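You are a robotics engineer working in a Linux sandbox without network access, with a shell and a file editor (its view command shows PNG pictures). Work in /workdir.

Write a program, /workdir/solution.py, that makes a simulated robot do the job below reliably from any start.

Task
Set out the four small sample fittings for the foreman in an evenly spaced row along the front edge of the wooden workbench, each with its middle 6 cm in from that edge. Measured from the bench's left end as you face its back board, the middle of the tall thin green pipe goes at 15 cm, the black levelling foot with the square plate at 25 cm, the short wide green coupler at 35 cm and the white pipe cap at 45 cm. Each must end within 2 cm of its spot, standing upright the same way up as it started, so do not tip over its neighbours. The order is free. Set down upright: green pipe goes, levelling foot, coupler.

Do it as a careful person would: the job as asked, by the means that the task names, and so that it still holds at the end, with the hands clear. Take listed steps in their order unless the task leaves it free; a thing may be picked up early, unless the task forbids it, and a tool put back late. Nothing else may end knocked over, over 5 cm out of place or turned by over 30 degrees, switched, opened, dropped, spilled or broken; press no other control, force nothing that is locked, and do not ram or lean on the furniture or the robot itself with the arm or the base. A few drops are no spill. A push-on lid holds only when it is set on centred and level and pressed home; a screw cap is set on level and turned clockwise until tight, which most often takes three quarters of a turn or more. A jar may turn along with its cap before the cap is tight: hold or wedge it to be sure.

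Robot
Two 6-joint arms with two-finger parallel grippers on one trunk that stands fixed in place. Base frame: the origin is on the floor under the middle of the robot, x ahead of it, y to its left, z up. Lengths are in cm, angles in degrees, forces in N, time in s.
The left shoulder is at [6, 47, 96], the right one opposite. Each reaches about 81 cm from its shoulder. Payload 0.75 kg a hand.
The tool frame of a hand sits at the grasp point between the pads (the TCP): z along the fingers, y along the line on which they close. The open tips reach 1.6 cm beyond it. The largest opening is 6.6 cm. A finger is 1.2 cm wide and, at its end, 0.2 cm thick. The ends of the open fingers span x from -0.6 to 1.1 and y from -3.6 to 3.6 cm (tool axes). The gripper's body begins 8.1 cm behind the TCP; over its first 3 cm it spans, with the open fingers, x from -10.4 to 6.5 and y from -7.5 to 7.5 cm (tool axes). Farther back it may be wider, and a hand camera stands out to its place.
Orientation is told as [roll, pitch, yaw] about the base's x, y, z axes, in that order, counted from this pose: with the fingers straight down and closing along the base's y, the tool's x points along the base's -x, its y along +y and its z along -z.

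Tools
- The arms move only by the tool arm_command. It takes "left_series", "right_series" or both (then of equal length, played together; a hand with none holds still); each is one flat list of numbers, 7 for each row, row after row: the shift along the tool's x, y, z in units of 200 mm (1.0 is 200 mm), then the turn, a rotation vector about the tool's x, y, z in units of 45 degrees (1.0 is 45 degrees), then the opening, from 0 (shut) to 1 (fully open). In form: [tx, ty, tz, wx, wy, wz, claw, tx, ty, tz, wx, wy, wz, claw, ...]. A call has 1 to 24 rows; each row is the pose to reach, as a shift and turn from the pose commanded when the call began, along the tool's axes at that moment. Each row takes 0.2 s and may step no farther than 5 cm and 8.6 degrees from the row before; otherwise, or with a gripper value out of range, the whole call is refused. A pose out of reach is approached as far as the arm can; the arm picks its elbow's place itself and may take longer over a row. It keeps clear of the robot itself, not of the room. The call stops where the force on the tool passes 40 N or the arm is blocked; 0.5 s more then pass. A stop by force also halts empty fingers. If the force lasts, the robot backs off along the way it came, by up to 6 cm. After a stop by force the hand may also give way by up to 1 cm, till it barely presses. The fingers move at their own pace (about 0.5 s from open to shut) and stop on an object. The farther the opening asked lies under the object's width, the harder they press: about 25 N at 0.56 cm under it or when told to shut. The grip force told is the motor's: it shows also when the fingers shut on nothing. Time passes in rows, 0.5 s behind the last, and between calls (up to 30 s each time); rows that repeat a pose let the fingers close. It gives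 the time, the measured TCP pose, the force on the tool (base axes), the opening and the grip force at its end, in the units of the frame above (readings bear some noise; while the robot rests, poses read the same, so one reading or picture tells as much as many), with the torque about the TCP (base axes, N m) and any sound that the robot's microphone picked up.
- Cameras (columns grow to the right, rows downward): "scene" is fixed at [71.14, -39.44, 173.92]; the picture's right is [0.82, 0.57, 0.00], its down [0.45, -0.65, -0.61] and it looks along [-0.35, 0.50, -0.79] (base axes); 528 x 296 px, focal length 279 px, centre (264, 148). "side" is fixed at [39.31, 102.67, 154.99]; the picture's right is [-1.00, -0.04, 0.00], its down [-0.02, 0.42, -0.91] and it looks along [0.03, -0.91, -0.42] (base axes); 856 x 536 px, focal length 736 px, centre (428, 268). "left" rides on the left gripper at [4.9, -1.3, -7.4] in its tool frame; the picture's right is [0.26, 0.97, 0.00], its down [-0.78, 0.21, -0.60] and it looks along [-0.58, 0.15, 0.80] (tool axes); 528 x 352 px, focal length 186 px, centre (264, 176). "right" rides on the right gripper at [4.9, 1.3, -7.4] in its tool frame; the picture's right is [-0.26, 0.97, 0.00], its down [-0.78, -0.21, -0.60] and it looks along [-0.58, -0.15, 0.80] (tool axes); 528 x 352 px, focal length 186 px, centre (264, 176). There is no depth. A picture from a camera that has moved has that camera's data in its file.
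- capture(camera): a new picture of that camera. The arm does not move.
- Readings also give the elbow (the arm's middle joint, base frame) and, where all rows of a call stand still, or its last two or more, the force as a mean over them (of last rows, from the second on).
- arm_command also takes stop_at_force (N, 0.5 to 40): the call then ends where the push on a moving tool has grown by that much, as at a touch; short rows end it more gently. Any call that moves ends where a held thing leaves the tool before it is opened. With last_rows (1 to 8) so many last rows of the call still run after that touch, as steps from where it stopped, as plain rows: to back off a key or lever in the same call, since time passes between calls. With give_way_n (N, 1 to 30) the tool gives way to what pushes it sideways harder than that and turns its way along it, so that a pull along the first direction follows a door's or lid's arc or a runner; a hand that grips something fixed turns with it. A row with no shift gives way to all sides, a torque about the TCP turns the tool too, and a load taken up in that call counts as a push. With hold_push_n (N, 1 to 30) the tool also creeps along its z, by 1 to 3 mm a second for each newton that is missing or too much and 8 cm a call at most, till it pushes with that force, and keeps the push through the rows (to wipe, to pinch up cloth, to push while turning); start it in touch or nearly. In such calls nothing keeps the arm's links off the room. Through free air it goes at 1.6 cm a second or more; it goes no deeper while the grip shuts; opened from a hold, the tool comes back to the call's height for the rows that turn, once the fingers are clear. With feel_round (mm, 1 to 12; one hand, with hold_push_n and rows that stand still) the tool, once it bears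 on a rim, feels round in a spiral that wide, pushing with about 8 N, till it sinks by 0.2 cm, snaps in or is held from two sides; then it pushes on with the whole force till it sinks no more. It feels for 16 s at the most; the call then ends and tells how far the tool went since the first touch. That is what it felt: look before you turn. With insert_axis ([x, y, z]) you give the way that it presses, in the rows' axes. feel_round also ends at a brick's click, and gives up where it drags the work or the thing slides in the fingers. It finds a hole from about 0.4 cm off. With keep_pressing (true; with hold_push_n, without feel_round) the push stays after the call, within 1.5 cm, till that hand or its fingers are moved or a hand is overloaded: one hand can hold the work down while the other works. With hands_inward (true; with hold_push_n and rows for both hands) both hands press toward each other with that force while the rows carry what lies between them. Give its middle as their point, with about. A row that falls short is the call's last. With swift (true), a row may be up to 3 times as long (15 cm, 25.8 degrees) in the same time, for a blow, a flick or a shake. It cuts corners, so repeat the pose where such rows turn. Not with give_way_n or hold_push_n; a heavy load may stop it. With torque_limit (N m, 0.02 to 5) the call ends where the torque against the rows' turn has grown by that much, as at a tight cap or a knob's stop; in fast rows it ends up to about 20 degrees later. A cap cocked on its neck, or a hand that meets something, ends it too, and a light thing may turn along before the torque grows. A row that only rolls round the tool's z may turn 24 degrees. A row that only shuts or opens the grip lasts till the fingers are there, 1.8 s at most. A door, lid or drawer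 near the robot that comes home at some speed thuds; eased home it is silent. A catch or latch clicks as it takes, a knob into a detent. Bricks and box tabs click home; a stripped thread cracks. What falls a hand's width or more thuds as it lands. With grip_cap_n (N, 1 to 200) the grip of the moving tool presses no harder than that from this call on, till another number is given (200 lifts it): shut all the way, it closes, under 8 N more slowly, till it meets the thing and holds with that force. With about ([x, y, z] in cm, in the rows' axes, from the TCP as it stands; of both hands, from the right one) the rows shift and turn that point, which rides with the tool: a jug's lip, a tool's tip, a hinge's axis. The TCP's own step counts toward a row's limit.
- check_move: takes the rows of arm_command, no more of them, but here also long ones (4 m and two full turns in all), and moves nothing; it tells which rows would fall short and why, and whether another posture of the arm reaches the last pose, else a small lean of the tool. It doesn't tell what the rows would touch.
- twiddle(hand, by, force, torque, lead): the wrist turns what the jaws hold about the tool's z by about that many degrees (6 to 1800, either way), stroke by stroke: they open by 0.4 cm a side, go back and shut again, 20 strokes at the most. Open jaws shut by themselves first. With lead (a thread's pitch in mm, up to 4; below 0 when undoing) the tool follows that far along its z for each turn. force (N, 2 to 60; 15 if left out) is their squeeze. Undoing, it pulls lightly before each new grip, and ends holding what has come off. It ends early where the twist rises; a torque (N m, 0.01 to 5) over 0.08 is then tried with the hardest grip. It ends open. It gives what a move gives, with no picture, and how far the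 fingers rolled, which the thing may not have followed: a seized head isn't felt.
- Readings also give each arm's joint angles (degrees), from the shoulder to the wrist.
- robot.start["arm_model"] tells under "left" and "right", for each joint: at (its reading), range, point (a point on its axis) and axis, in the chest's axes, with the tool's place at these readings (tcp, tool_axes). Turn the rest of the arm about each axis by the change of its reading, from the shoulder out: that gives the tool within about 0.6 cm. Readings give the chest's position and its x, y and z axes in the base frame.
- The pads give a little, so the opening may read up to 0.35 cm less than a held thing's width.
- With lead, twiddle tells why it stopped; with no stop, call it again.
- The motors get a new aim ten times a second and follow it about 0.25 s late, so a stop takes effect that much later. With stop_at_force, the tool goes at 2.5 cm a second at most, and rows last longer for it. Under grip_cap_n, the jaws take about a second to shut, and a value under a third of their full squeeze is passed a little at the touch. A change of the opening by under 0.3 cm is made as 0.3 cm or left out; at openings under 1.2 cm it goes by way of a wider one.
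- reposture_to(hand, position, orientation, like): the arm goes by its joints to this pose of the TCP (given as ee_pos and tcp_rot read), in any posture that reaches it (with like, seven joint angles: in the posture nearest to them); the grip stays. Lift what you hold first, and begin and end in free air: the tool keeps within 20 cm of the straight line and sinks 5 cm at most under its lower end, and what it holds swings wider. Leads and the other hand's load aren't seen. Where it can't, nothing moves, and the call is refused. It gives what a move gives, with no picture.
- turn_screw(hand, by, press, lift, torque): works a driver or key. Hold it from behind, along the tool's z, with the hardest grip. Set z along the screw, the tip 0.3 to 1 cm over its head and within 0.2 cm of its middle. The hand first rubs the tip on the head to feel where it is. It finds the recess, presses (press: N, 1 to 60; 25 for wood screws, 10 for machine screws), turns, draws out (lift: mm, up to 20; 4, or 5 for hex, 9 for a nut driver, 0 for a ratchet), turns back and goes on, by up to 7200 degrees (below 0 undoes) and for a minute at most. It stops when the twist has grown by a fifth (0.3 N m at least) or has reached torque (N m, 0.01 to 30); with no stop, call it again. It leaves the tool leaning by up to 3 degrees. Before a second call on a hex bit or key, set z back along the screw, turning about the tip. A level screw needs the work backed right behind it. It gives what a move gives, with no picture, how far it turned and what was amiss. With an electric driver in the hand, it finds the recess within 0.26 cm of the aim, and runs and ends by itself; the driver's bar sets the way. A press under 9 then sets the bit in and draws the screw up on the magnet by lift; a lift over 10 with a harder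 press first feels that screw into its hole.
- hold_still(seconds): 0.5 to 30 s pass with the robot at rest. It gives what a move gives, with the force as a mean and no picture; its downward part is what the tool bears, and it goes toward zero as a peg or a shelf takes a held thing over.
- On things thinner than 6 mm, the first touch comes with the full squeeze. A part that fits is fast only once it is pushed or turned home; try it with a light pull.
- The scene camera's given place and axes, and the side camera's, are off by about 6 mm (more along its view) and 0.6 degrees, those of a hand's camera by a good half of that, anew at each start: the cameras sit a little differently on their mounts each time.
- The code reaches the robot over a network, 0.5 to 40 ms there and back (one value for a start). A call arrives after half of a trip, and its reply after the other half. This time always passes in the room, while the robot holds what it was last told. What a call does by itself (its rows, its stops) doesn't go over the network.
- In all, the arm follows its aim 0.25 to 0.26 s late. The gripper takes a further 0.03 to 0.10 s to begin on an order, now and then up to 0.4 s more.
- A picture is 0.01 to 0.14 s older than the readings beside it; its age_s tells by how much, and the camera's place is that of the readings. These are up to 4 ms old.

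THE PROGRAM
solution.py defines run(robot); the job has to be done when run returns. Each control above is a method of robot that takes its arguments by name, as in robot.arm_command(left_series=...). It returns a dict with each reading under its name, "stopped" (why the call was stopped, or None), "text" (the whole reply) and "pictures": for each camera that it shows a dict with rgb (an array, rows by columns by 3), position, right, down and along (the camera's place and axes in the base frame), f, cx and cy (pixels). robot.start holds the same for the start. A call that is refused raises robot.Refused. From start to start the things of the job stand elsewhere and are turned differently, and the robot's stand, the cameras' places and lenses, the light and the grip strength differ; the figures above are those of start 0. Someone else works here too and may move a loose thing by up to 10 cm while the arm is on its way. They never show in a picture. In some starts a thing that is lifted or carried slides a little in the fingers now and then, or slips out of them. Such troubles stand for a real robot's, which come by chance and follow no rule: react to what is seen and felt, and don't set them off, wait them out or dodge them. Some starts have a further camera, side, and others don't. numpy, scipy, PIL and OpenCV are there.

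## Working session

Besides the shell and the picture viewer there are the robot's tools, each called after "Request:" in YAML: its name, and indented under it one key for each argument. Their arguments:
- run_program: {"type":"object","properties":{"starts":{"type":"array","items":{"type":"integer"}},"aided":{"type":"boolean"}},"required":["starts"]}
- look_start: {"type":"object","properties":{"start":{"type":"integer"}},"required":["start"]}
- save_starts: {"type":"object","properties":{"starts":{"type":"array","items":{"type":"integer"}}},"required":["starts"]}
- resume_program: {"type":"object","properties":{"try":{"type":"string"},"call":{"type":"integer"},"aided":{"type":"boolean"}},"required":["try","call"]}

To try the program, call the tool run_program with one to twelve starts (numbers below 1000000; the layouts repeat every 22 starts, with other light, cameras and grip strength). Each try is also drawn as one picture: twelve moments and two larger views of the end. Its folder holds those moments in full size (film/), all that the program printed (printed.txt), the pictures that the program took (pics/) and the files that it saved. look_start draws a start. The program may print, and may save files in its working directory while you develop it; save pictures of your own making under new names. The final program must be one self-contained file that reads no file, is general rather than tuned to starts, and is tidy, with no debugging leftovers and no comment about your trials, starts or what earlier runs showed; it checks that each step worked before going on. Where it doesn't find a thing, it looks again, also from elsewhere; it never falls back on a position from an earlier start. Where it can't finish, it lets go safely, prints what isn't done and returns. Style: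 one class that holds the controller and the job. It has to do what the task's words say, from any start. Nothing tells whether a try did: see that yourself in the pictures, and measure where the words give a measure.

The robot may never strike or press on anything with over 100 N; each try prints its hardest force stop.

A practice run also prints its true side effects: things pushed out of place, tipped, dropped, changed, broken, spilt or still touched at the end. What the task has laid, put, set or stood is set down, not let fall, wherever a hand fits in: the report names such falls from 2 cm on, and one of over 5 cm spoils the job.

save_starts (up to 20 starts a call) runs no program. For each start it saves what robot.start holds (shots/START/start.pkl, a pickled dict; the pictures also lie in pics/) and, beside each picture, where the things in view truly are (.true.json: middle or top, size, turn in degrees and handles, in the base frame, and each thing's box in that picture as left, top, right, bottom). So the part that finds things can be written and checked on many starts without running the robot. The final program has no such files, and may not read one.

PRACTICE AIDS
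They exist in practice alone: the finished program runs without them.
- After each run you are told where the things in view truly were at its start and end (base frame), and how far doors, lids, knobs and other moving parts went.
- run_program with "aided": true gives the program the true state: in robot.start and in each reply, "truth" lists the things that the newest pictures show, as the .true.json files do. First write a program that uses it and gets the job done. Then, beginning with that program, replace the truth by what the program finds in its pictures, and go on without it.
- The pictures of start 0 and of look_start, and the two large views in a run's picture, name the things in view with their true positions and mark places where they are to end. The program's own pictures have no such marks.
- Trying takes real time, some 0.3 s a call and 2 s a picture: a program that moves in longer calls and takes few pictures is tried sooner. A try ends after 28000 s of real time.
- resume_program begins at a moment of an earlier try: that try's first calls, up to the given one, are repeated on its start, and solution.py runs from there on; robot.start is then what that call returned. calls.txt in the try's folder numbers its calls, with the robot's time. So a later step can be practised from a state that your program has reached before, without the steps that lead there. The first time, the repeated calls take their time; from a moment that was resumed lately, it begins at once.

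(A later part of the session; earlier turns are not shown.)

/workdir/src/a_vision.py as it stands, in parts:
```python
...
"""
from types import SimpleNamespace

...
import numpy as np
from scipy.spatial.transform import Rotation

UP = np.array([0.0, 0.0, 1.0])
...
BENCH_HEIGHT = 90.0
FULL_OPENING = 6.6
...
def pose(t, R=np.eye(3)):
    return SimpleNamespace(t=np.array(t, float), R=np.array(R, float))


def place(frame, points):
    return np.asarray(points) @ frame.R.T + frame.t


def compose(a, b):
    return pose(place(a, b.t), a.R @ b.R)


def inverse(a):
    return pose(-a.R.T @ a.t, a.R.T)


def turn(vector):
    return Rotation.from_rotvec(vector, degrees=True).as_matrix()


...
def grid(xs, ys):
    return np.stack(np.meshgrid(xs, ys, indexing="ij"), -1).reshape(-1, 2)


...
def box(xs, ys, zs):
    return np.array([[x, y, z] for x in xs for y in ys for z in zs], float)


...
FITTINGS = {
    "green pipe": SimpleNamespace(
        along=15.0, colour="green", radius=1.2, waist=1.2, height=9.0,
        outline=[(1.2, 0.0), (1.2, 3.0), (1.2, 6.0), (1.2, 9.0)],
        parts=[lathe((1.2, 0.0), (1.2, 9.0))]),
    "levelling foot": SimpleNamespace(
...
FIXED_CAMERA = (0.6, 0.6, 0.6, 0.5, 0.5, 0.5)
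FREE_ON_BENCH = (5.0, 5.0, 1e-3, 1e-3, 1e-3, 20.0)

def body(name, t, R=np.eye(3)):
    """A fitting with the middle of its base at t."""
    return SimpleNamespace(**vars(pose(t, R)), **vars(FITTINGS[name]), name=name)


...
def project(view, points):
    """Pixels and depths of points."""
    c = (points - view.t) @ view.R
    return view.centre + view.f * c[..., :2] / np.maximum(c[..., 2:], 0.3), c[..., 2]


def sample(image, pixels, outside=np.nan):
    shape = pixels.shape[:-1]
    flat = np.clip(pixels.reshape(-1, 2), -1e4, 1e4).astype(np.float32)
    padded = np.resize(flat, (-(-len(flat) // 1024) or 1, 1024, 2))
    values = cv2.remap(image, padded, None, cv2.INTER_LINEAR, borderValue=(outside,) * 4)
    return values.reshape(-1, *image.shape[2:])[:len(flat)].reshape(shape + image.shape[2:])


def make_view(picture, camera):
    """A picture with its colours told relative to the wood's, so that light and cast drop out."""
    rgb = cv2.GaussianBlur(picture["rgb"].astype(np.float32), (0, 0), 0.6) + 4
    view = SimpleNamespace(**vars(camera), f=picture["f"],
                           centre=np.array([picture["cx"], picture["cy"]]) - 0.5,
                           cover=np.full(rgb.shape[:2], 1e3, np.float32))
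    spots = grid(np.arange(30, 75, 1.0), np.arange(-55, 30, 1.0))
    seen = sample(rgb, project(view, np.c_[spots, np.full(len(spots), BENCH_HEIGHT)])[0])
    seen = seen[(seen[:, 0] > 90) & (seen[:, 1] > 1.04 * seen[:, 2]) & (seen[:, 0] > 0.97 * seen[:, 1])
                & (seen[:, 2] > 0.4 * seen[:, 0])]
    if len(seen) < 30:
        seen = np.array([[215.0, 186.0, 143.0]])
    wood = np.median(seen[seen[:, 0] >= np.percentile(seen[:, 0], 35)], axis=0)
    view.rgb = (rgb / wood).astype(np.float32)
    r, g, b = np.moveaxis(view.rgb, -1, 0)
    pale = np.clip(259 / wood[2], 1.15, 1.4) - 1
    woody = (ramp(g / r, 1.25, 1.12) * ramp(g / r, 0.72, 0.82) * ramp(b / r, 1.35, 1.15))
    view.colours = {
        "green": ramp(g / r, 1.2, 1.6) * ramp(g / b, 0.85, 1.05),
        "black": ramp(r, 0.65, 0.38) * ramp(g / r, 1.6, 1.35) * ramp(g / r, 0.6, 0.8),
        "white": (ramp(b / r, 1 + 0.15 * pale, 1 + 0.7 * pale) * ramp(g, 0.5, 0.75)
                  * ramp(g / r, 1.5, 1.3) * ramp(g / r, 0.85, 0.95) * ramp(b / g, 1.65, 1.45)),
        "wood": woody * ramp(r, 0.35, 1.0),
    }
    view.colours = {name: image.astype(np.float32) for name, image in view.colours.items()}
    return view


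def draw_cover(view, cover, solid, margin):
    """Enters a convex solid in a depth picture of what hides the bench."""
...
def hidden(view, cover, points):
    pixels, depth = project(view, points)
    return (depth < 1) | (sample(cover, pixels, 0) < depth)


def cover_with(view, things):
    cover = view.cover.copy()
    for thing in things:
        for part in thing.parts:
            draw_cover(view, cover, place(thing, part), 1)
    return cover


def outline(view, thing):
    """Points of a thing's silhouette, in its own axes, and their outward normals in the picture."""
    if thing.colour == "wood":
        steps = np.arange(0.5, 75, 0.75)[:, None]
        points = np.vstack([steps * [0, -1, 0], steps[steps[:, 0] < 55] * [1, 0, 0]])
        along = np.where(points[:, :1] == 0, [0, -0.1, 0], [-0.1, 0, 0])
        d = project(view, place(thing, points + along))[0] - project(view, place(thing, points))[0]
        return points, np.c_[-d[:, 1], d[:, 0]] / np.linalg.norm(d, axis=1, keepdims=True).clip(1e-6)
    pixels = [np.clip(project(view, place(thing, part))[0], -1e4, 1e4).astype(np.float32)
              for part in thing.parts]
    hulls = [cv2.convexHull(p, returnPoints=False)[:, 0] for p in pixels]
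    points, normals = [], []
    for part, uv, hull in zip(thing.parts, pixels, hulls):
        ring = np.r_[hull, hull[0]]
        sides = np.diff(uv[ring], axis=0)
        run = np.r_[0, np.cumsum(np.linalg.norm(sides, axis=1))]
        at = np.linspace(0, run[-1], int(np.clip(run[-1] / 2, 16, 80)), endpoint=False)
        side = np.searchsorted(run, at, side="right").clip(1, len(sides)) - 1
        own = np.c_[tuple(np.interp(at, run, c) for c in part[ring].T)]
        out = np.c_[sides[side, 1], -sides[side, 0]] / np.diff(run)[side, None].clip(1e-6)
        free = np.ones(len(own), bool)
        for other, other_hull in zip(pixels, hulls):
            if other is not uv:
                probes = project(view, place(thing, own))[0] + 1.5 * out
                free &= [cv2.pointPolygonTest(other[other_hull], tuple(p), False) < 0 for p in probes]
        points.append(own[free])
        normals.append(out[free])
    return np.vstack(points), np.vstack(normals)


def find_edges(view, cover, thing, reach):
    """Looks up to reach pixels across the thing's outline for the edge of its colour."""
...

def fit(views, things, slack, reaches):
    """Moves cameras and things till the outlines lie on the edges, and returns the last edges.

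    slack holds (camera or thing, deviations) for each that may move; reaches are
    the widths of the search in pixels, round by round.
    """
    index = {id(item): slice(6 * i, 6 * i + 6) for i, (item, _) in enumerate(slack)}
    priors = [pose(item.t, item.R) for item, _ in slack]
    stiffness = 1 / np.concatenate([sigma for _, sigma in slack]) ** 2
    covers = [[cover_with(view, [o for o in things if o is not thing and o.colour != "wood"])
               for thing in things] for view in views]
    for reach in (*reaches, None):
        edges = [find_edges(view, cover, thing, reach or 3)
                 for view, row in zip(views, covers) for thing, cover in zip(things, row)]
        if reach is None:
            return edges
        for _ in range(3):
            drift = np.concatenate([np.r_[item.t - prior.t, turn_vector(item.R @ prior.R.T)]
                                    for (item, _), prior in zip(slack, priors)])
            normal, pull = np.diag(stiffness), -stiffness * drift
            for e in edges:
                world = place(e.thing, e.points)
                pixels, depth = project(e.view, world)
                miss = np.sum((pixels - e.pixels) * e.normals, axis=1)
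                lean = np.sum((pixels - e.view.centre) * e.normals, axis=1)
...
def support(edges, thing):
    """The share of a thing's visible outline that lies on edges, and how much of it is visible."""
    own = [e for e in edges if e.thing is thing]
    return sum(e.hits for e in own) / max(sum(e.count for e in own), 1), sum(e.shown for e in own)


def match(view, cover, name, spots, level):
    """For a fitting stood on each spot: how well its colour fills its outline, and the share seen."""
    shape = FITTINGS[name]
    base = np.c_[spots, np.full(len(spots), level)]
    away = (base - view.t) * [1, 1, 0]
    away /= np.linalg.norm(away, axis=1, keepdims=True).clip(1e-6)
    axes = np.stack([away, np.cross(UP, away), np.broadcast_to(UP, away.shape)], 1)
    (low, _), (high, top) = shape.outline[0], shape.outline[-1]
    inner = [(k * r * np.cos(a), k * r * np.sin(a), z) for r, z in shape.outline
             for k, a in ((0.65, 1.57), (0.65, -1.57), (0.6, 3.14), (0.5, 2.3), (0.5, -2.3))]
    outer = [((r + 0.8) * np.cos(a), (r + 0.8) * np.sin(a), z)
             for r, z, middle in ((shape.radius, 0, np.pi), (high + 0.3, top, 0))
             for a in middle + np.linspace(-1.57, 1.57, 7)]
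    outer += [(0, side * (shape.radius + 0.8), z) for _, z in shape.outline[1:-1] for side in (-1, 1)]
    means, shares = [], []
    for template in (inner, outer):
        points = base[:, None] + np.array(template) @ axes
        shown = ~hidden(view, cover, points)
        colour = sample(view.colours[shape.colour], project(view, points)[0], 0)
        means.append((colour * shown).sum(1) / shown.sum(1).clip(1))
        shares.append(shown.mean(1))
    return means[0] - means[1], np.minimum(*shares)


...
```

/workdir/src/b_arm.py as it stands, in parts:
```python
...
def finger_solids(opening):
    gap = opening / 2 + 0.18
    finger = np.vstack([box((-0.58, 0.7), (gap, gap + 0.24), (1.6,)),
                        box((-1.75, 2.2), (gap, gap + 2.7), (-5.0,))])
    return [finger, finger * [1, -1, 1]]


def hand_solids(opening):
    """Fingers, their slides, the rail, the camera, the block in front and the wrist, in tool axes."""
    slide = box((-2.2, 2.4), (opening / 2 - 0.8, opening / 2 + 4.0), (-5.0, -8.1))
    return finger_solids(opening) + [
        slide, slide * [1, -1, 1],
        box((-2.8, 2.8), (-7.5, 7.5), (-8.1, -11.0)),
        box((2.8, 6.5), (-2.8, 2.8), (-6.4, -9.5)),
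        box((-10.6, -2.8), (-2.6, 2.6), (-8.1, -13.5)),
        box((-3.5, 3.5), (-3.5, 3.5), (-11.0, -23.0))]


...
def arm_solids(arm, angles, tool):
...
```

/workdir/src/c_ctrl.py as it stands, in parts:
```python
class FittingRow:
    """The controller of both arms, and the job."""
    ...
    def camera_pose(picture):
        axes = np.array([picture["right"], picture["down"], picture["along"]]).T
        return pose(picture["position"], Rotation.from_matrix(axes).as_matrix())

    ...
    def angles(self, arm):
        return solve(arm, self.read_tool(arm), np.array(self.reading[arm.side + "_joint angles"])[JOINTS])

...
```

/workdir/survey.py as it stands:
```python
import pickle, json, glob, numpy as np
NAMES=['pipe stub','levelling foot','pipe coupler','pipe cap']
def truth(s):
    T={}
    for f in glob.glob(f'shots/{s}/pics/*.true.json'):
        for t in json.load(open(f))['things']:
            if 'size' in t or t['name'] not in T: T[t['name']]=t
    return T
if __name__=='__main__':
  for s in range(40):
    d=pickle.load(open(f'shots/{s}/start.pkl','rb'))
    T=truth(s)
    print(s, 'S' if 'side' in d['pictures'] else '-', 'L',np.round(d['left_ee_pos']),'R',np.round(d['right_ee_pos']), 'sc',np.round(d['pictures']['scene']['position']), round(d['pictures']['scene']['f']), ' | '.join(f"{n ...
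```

View /workdir/v/m1.png

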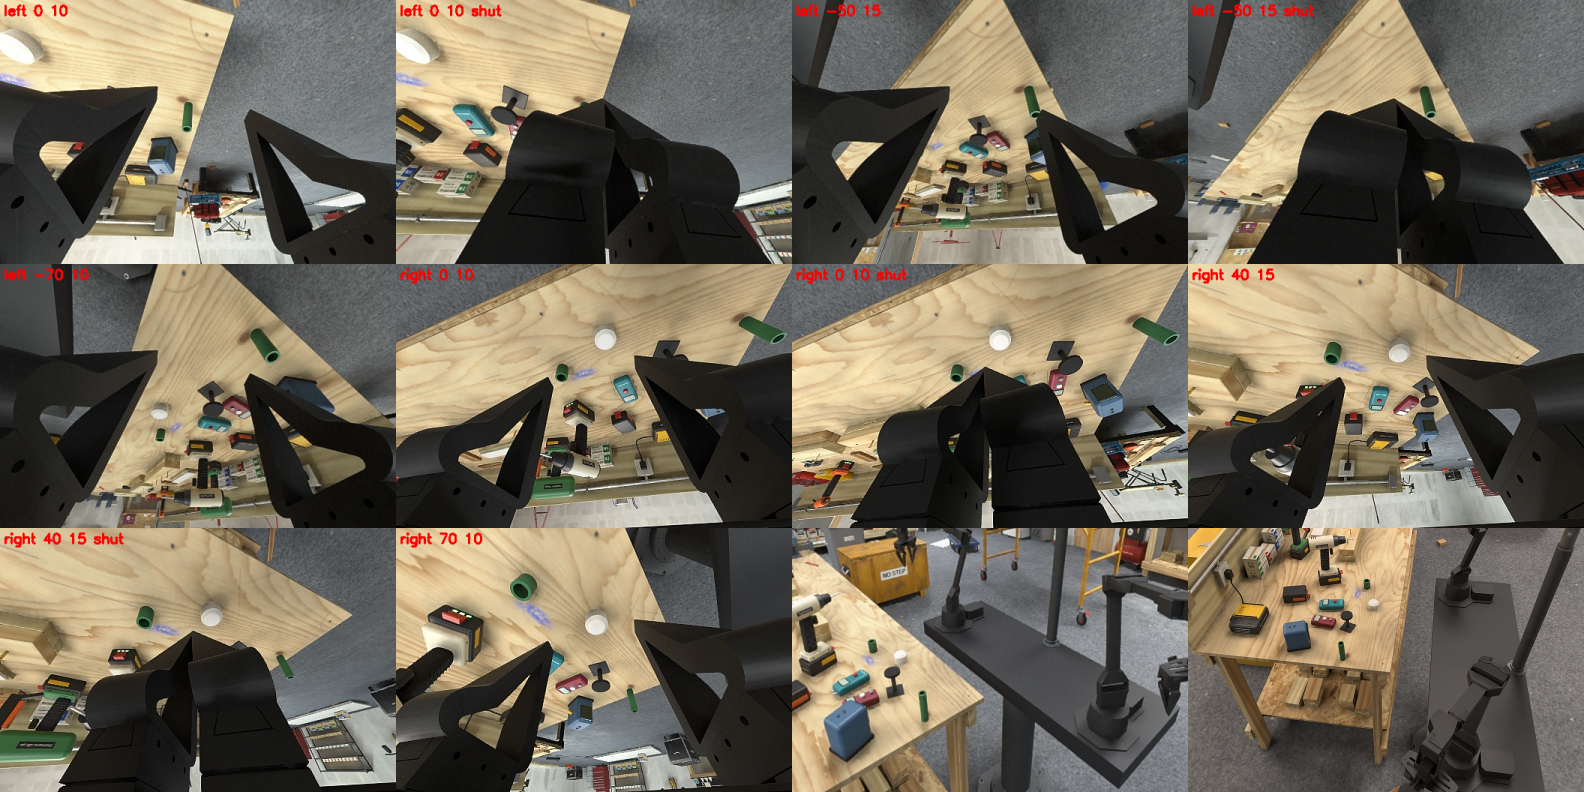

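```bash
cd /workdir; python3 - <<'E'
s=open('src/a_vision.py').read()
i=s.index('def match(view')
s=s[:i]+'''def template(view, name, bases):
    """For a fitting stood at each base: points that look inside its outline, and just outside."""
    shape = FITTINGS[name]
    away = (bases - view.t) * [1, 1, 0]
    away /= np.linalg.norm(away, axis=1, keepdims=True).clip(1e-6)
    axes = np.stack([away, np.cross(UP, away), np.broadcast_to(UP, away.shape)], 1)
    high, top = shape.outline[-1]
    inner = [(k * r * np.cos(a), k * r * np.sin(a), z) for r, z in shape.outline
             for k, a in ((0.65, 1.57), (0.65, -1.57), (0.75, 3.14), (0.7, 2.3), (0.7, -2.3))]
    outer = [((r + 0.8) * np.cos(a), (r + 0.8) * np.sin(a), z)
             for r, z, middle in ((shape.radius, 0, np.pi), (high + 0.3, top, 0))
             for a in middle + np.linspace(-1.57, 1.57, 7)]
    outer += [(0, side * (shape.radius + 0.8), z) for _, z in shape.outline[1:-1] for side in (-1, 1)]
    return [bases[:, None] + np.array(points) @ axes for points in (inner, outer)]


def match(view, cover, colour, inner, outer):
    """How much more of the colour lies inside each template than round it, and the share seen."""
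    means, shares = [], []
    for points in (inner, outer):
        shown = ~hidden(view, cover, points)
        values = sample(view.colours[colour], project(view, points)[0], 0)
        means.append((values * shown).sum(1) / shown.sum(1).clip(1))
        shares.append(shown.mean(1))
    return means[0] - means[1], np.minimum(*shares)


def swivel(view, things, covers):
    """Turns a hand's view about its lens till the fittings, the near ones first, fall on their colours."""
    steps = grid(*[np.arange(-8, 8.1, 0.8)] * 2)
    turns = turn(steps @ view.R[:, :2].T)
    total = -2e-5 * np.sum(steps ** 2, axis=1)
    for thing, cover in zip(things, covers):
        if thing.colour != "wood":
            points = [(p - view.t) @ turns + view.t for p in template(view, thing.name, thing.t[None])]
            score, share = match(view, cover, thing.colour, *points)
            total += score * share / np.linalg.norm(thing.t - view.t)
    view.R = turns[np.argmax(total)] @ view.R


def find_bench_edge(view, things, outward):
    """The first long edge of the wood beyond the fittings: its distance that way, or None."""
    places = np.array([thing.t for thing in things])
    along = np.cross(UP, outward)
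    first = (places @ along).max() + 2
    lengths = np.arange(first - 45, first, 0.5) if outward[1] else np.arange(0, 50, 0.5) + (places @ along).min()
    depths = np.arange(0, 45, 0.3) + (places @ outward).max()
    cover = cover_with(view, things)
    best = None
    for slant in np.radians(np.arange(-10, 10.1, 1.0)):
        bent = depths[:, None] + np.tan(slant) * (lengths - (first if outward[1] else lengths[0]))
        points = bent[..., None] * outward + lengths[:, None] * along + BENCH_HEIGHT * UP
        wood = sample(view.colours["wood"], project(view, points)[0])
        wood[hidden(view, cover, points)] = np.nan
        drop = wood[:-3] - wood[3:]
        seen = np.isfinite(drop).sum(1)
        share = np.sum((drop > 0.17) & (wood[:-3] > 0.5), axis=1) / seen.clip(1) * (seen >= 12)
        if share.max() > 0.65:
            i = np.argmax(share > 0.65)
            i += np.argmax(share[i:i + 4])
            middle = bent[i, np.isfinite(drop[i])].mean() + 0.45
            strength = np.nansum(drop[i].clip(0, 0.5))
            if best is None or middle < best[0] - 1.5 or (middle < best[0] + 1.5 and strength > best[1]):
                best = middle, strength
    if best is None or grazing(view, view.t @ outward - best[0]):
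        return None
    return best[0]
'''
s=s.replace('''    if thing.colour == "wood":
        steps = np.arange(0.5, 75, 0.75)[:, None]
        points = np.vstack([steps * [0, -1, 0], steps[steps[:, 0] < 55] * [1, 0, 0]])
''','''    if thing.colour == "wood":
        steps = np.arange(0.5, 75, 0.75)[:, None]
        lens = place(inverse(thing), view.t)
        points = np.vstack([steps[:0 if grazing(view, -lens[0]) else None] * [0, -1, 0],
                            steps[:0 if grazing(view, lens[1]) else 70] * [1, 0, 0]])
''')
s=s.replace('''def outline(view, thing):''','''def grazing(view, outside):
    """From just outside an edge, the bench's side is too thin to part its top from the wood below."""
    return 0.0 < outside / (view.t[2] - BENCH_HEIGHT) < 0.14


def outline(view, thing):''')
s=s.replace('''    for reach in (*reaches, None):
        edges = [find_edges(view, cover, thing, reach or 3)
                 for view, row in zip(views, covers) for thing, cover in zip(things, row)]
        if reach is None:
            return edges
''','''    for view, row in zip(views, covers):
        if view.rough:
            swivel(view, things, row)
            view.rough = False
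    for reach in (*reaches, None):
        edges = [find_edges(view, cover, thing, reach or 3)
                 for view, row in zip(views, covers) for thing, cover in zip(things, row)]
        if reach is None:
            return edges
''')
s=s.replace('view = SimpleNamespace(**vars(camera), f=picture["f"],','view = SimpleNamespace(t=camera.t, R=camera.R, f=picture["f"], rough=False,')
s=s.replace('FREE_ON_BENCH =','HAND_CAMERA = (1.0, 1.0, 1.0, 3.0, 3.0, 3.0)\nCAMERA_MOUNT = (0.6, 0.6, 0.6, 0.35, 0.35, 0.35)\nSTANDING = (0.2, 0.2, 1e-3, 1e-3, 1e-3, 5.0)\nFREE_ON_BENCH =')
open('src/a_vision.py','w').write(s)
E
cat > src/d_see.py <<'E'

    # ------------------------------------------------------------ seeing

    def calibrate_mount(self, arm):
        """Finds where the hand's camera truly sits, from the open fingers in its picture."""
        picture = self.robot.start["pictures"][arm.side]
        view = make_view(picture, self.camera_pose(picture))
        view.t, view.R = arm.mount.t, arm.mount.R
        rows, columns = view.cover.shape
        view.cover[3 * rows // 4:] = view.cover[:, :columns // 8] = view.cover[:, -columns // 8:] = 0
        fingers = SimpleNamespace(**vars(pose([0, 0, 0])), colour="black", parts=finger_solids(FULL_OPENING))
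        if support(fit([view], [fingers], [(view, CAMERA_MOUNT)], (25, 14, 7, 3)), fingers)[0] > 0.45:
            arm.mount = pose(view.t, view.R)

    def fixed_views(self):
        solids = [solid for arm in self.arms for solid in arm_solids(arm, self.angles(arm), self.tool(arm))]
        views = []
        for name, camera in self.cameras.items():
            view = make_view(self.robot.capture(camera=name)["pictures"][name], camera)
            for solid in solids:
                draw_cover(view, view.cover, solid, view.f / 100)
            views.append(view)
        return views

    def hand_view(self, arm):
        tool = self.tool(arm)
        view = make_view(self.robot.capture(camera=arm.side)["pictures"][arm.side], compose(tool, arm.mount))
        for solid in finger_solids(arm.opening) + knuckle_solids(arm.opening):
            draw_cover(view, view.cover, place(tool, solid), 4)
        view.cover[view.cover < 100] = 0
        view.rough = True
        return view

    def search(self, name, views, blur=0.0):
        """Looks for a standing fitting anywhere in reach, and enters it in the map if it is found."""
        self.things.pop(name, None)
        others = list(self.things.values())
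        xs, ys = np.arange(22, 85, 0.5), np.arange(-70, 50, 0.5)
        bases = np.c_[grid(xs, ys), np.full(len(xs) * len(ys), BENCH_HEIGHT)]
        total, weight = np.zeros(len(bases)), np.full(len(bases), 0.3)
        for view in views:
            score, share = match(view, cover_with(view, others), FITTINGS[name].colour, *template(view, name, bases))
            score = (score * share).reshape(len(xs), len(ys))
            total += (0.7 * maximum_filter(score, 1 + 4 * blur) + 0.3 * gaussian_filter(score, 2 * blur)).ravel()
            weight += share
        total /= weight
        for other in others:
            total[np.linalg.norm(bases - other.t, axis=1) < other.waist + FITTINGS[name].waist - 0.5] = 0
        best = 0.5, None
        for _ in range(3):
            base = bases[np.argmax(total)]
            if total.max() < 0.2 or best[0] > 0.7:
                break
            total[np.linalg.norm(bases - base, axis=1) < 3] = 0
            for yaw in (0, 30, 60) if name == "levelling foot" else (0,):
                thing = body(name, base, turn(yaw * UP))
                trials = [copy(view) for view in views]
                slack = [(thing, FREE_ON_BENCH)] + [(view, FIXED_CAMERA) for view in trials if blur]
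                edges = fit(trials, [thing], slack, (10, 6, 4, 3) if blur else (6, 4, 3), others)
                share, seen = support(edges, thing)
                if seen > 0.3 and share > best[0]:
                    best = share, thing
        if best[1] is not None:
            self.things[name] = best[1]
        return best[1] is not None
E
python3 - <<'E'
s=open('/workdir/src/a_vision.py').read()
s=s.replace('from types import','from copy import copy\nfrom types import').replace('from scipy.spatial','from scipy.ndimage import gaussian_filter, maximum_filter\nfrom scipy.spatial')
s=s.replace('def fit(views, things, slack, reaches):','def fit(views, things, slack, reaches, others=()):')
s=s.replace('''    the widths of the search in pixels, round by round.''','''    the widths of the search in pixels, round by round; others only stand in the way.''')
s=s.replace('[o for o in things if o is not thing','[o for o in (*things, *others) if o is not thing')
open('/workdir/src/a_vision.py','w').write(s)
s=open('/workdir/src/b_arm.py').read()
s=s.replace('''def hand_solids(opening):
    """Fingers, their slides, the rail, the camera, the block in front and the wrist, in tool axes."""
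    slide = box((-2.2, 2.4), (opening / 2 - 0.8, opening / 2 + 4.0), (-5.0, -8.1))
    return finger_solids(opening) + [
        slide, slide * [1, -1, 1],
''','''def knuckle_solids(opening):
    knuckle = np.vstack([box((-1.8, 2.0), (opening / 2 + 0.2, opening / 2 + 3.1), (-3.2,)),
                         box((-2.2, 2.5), (opening / 2 + 0.1, opening / 2 + 3.4), (-4.5, -8.1))])
    return [knuckle, knuckle * [1, -1, 1]]


def hand_solids(opening):
    """Fingers, their knuckles, the rail, the camera, the block in front and the wrist, in tool axes."""
    return finger_solids(opening) + knuckle_solids(opening) + [
''')
open('/workdir/src/b_arm.py','w').write(s)
E
cat > dev.py <<'E'
import pickle, numpy as np, cv2, time, types, sys
np.set_printoptions(precision=2,suppress=True,linewidth=200)
def load(parts):
    m=types.ModuleType('sol'); exec(compile(''.join(open('/workdir/src/'+p).read() for p in parts),'all','exec'),m.__dict__); return m
TN={'green pipe':'pipe stub','levelling foot':'levelling foot','green coupler':'pipe coupler','pipe cap':'pipe cap'}
CORNER=[(40,30),(35,10),(35,15),(35,15),(30,10),(35,15),(40,20),(35,20),(35,15),(30,15),(35,15),(35,15),(35,25),(35,15),(40,30),(40,30),(35,15),(30,15),(35,15),(30,10),(30,15),(35,10)]
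class Fake:
    def __init__(s,start): s.start=start; s.pics=dict(start['pictures'])
    def capture(s,camera): return {'pictures':{camera:s.pics[camera]}}
def draw(S,view,rgb,things,edges=(),k=1):
    im=cv2.resize(rgb[:,:,::-1],None,fx=k,fy=k,interpolation=cv2.INTER_CUBIC)
    c=cv2.resize((view.cover<500).astype('u1'),im.shape[1::-1],interpolation=0)
    cv2.drawContours(im,cv2.findContours(c,cv2.RETR_LIST,cv2.CHAIN_APPROX_NONE)[0],-1,(255,128,0),1)
    for t in things:
        P=S.place(t,S.outline(view,t)[0]); uv,z=S.project(view,P)
        for u in (uv[z>1]+.5)*k: cv2.circle(im,(int(u[0]),int(u[1])),1,(0,0,255),-1)
    return im
E
cat > tv2.py <<'E'
from dev import *
from survey import truth
S=load(['a_vision.py','b_arm.py','c_ctrl.py','d_see.py'])
cams=sys.argv[1].split(','); E=[]
for s in map(int,sys.argv[2:]) if sys.argv[2:] else range(60):
    d=pickle.load(open(f'shots/{s}/start.pkl','rb')); T=truth(s); t0=time.time()
    j=S.FittingRow(Fake(d)); j.cameras={c:j.cameras[c] for c in cams}
    V=j.fixed_views()
    for n in ('levelling foot','green pipe','green coupler','pipe cap'): j.search(n,V,1)
    th=list(j.things.values())
    e=S.fit(V,th,[(v,S.FIXED_CAMERA) for v in V]+[(t,S.FREE_ON_BENCH) for t in th],(10,6,4,3))
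    fr=[S.find_bench_edge(v,th,np.array([-1.,0,0])) for v in V]; le=[S.find_bench_edge(v,th,np.array([0,1.,0])) for v in V]
    C=np.array(CORNER[s%22]); msg=f'{s} front {[None if f is None else round(float(-f-C[0]),1) for f in fr]} left {[None if f is None else round(float(f-C[1]),1) for f in le]}'
    fr=[f for f in fr if f is not None]; le=[f for f in le if f is not None]
    bad=len(th)<4 or not fr or not le
    if fr and le:
        b=S.SimpleNamespace(**vars(S.pose([-np.mean(fr),np.mean(le),90])),colour='wood')
        e=S.fit(V,th+[b],[(v,S.FIXED_CAMERA) for v in V]+[(t,S.FREE_ON_BENCH) for t in th+[b]],(8,5,3,3))
        for t in th:
            err=S.place(S.inverse(b),t.t)[:2]-(np.array(T[TN[t.name]]['centre'][:2])-C); E.append(err); sup=S.support(e,t)
            msg+=f' {t.name[-4:]} {err} {sup[0]:.2f}'; bad|=np.abs(err).max()>.6 or sup[0]<.6
    if bad: print(msg,list(j.things) if len(th)<4 else '',flush=True)
E=np.array(E); print('mean',E.mean(0),'std',E.std(0),'max',np.abs(E).max(0),'time',time.time()-t0)
E
(python3 tv2.py scene,side > /tmp/o1 2>&1 & OMP_NUM_THREADS=1 python3 tv2.py scene > /tmp/o2 2>&1; wait); cat /tmp/o1; echo; cat /tmp/o2
```

```text
13 front [-0.2, None] left [-1.4, -1.5] foot [ 0.18 -0.5 ] 0.94 pipe [ 0.19 -0.01] 1.00 pler [ 0.15 -0.9 ] 1.00  cap [ 0.15 -0.68] 0.74 
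16 front [0.4, 0.5] left [0.0, 0.4] foot [-0.2   0.08] 0.92 pipe [-0.09  0.02] 0.89 pler [0.12 0.01] 0.51  cap [-0.12  0.04] 0.88 
19 front [-0.1, 0.1] left [None, None] 
20 front [0.2, 0.1] left [0.1, 0.2] foot [ 0.13 -0.01] 0.83 pipe [-0.08 -0.02] 0.96 pler [-0.1   0.12] 0.86  cap [ 0.06 -0.05] 0.58 
22 front [None, 1.1] left [-0.6, -0.6] foot [-0.14  0.2 ] 0.97 pipe [-0.06 -0.01] 1.00 pler [ 0.05 -0.07] 0.57  cap [-0.02  0.12] 0.92 
29 front [0.5, 0.3] left [-1.3, -1.3] foot [-0.02 -0.39] 0.90 pipe [ 0.01 -0.06] 0.95 pler [ 0.06 -0.61] 1.00  cap [ 0.06 -0.4 ] 0.86 
36 front [0.5, 0.3] left [-0.1, 0.4] foot [-0.14  0.14] 0.90 pipe [-0.07  0.  ] 1.00  cap [-0.05  0.09] 0.80 ['levelling foot', 'green pipe', 'pipe cap']
58 front [-0.0, 0.4] left [None, -1.6] foot [ 0.04 -0.33] 0.73 pipe [ 0.32 -0.09] 0.94 pler [ 0.21 -0.61] 0.87  cap [ 0.24 -0.36] 0.65 
mean [ 0.06 -0.16] std [0.1  0.18] max [0.33 0.9 ] time 1.1171882152557373

2 front [-0.2] left [-0.9] foot [-0.07 -0.04] 0.90 pipe [0.01 0.04] 0.89 pler [0.24 0.18] 0.97  cap [  8.01 -34.51] 0.67 
3 front [0.2] left [0.3] foot [-0.04 -0.07] 0.97 pipe [-0.12  0.14] 1.00 pler [-0.09  0.08] 1.00  cap [29.92 21.41] 0.75 
4 front [2.3] left [None] 
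5 front [-0.8] left [-1.0] foot [ 0.02 -0.48] 0.93 pipe [0.33 0.07] 0.94 pler [ 0.25 -0.79] 1.00  cap [ 0.23 -0.72] 0.90 
7 front [-1.7] left [0.0] foot [ 0.18 -0.38] 1.00 pipe [ 0.35 -0.11] 1.00 pler [ 0.22 -0.7 ] 1.00  cap [ 0.37 -0.45] 0.81 
10 front [-1.0] left [None] 
13 front [0.4] left [-1.2] foot [ 0.07 -0.44] 0.98 pipe [ 0.12 -0.03] 1.00 pler [ 0.12 -0.71] 1.00  cap [ 0.07 -0.58] 0.75 
14 front [-1.3] left [-1.0] foot [ 0.11 -0.73] 1.00 pipe [ 0.47 -0.15] 1.00 pler [ 0.31 -1.09] 1.00  cap [ 0.32 -0.8 ] 0.88 
19 front [-0.1] left [None] 
22 front [None] left [-0.8] 
25 front [0.1] left [None] 
28 front [-0.5] left [-1.7] foot [ 0.04 -0.65] 0.98 pipe [ 0.13 -0.04] 1.00 pler [ 0.01 -0.96] 1.00  cap [ 0.21 -0.8 ] 0.93 
30 front [0.7] left [0.4] foot [-0.17  0.07] 0.98 pipe [0.01 0.03] 1.00 pler [0.09 0.18] 0.86  cap [13.52  9.3 ] 0.60 
34 front [-1.4] left [-0.4] foot [ 0.23 -0.6 ] 0.96 pipe [ 0.47 -0.03] 0.98 pler [ 0.27 -0.58] 1.00  cap [ 0.17 -0.7 ] 0.77 
35 front [0.1] left [0.1] foot [ 0.21 -0.31] 0.96 pipe [0.08 0.01] 1.00 pler [ 0.16 -0.38] 1.00  cap [ 0.55 -0.61] 0.78 
36 front [0.1] left [-0.7] foot [-0.06 -0.43] 0.97 pipe [ 0.07 -0.03] 1.00 pler [ 0.03 -0.69] 1.00  cap [ 0.09 -0.41] 0.75 
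37 front [-0.1] left [None] 
38 front [-0.9] left [-1.7] foot [ 0.26 -0.8 ] 0.97 pipe [ 0.26 -0.14] 1.00 pler [ 0.43 -1.48] 1.00  cap [ 0.32 -1.25] 0.89 
44 front [-0.5] left [1.3] foot [ 0.04 -0.73] 0.95 pipe [ 0.47 -0.41] 1.00 pler [ 0.42 -1.39] 1.00  cap [ 0.19 -1.1 ] 0.97 
45 front [-0.8] left [0.5] foot [-0.03 -0.51] 0.99 pipe [-0.01 -0.14] 1.00 pler [ 0.4  -0.65] 1.00  cap [ 0.28 -0.53] 0.87 
47 front [0.4] left [-0.9] foot [ 0.29 -0.72] 0.96 pipe [ 0.06 -0.33] 1.00 pler [ 0.21 -1.  ] 1.00  cap [ 0.3  -0.79] 1.00 
48 front [-1.8] left [-0.9] foot [ 0.18 -0.46] 0.98 pipe [ 0.06 -0.07] 1.00 pler [ 0.11 -0.62] 1.00  cap [ 0.19 -0.56] 0.73 
49 front [0.6] left [None] 
50 front [0.3] left [-2.4] foot [-0.13  0.61] 0.96 pipe [-11.3  -39.43] 0.76  cap [-0.05  0.73] 0.76 ['levelling foot', 'green pipe', 'pipe cap']
53 front [1.4] left [None] 
55 front [-1.1] left [None] 
57 front [0.1] left [-2.0] foot [ 0.55 -1.03] 1.00 pipe [ 0.43 -0.16] 1.00 pler [ 0.57 -2.11] 1.00  cap [ 0.52 -1.71] 0.82 
58 front [0.3] left [None] ['green pipe', 'green coupler']
59 front [-0.7] left [None] 
mean [ 0.32 -0.45] std [2.54 4.11] max [29.92 39.43] time 0.5674967765808105
```

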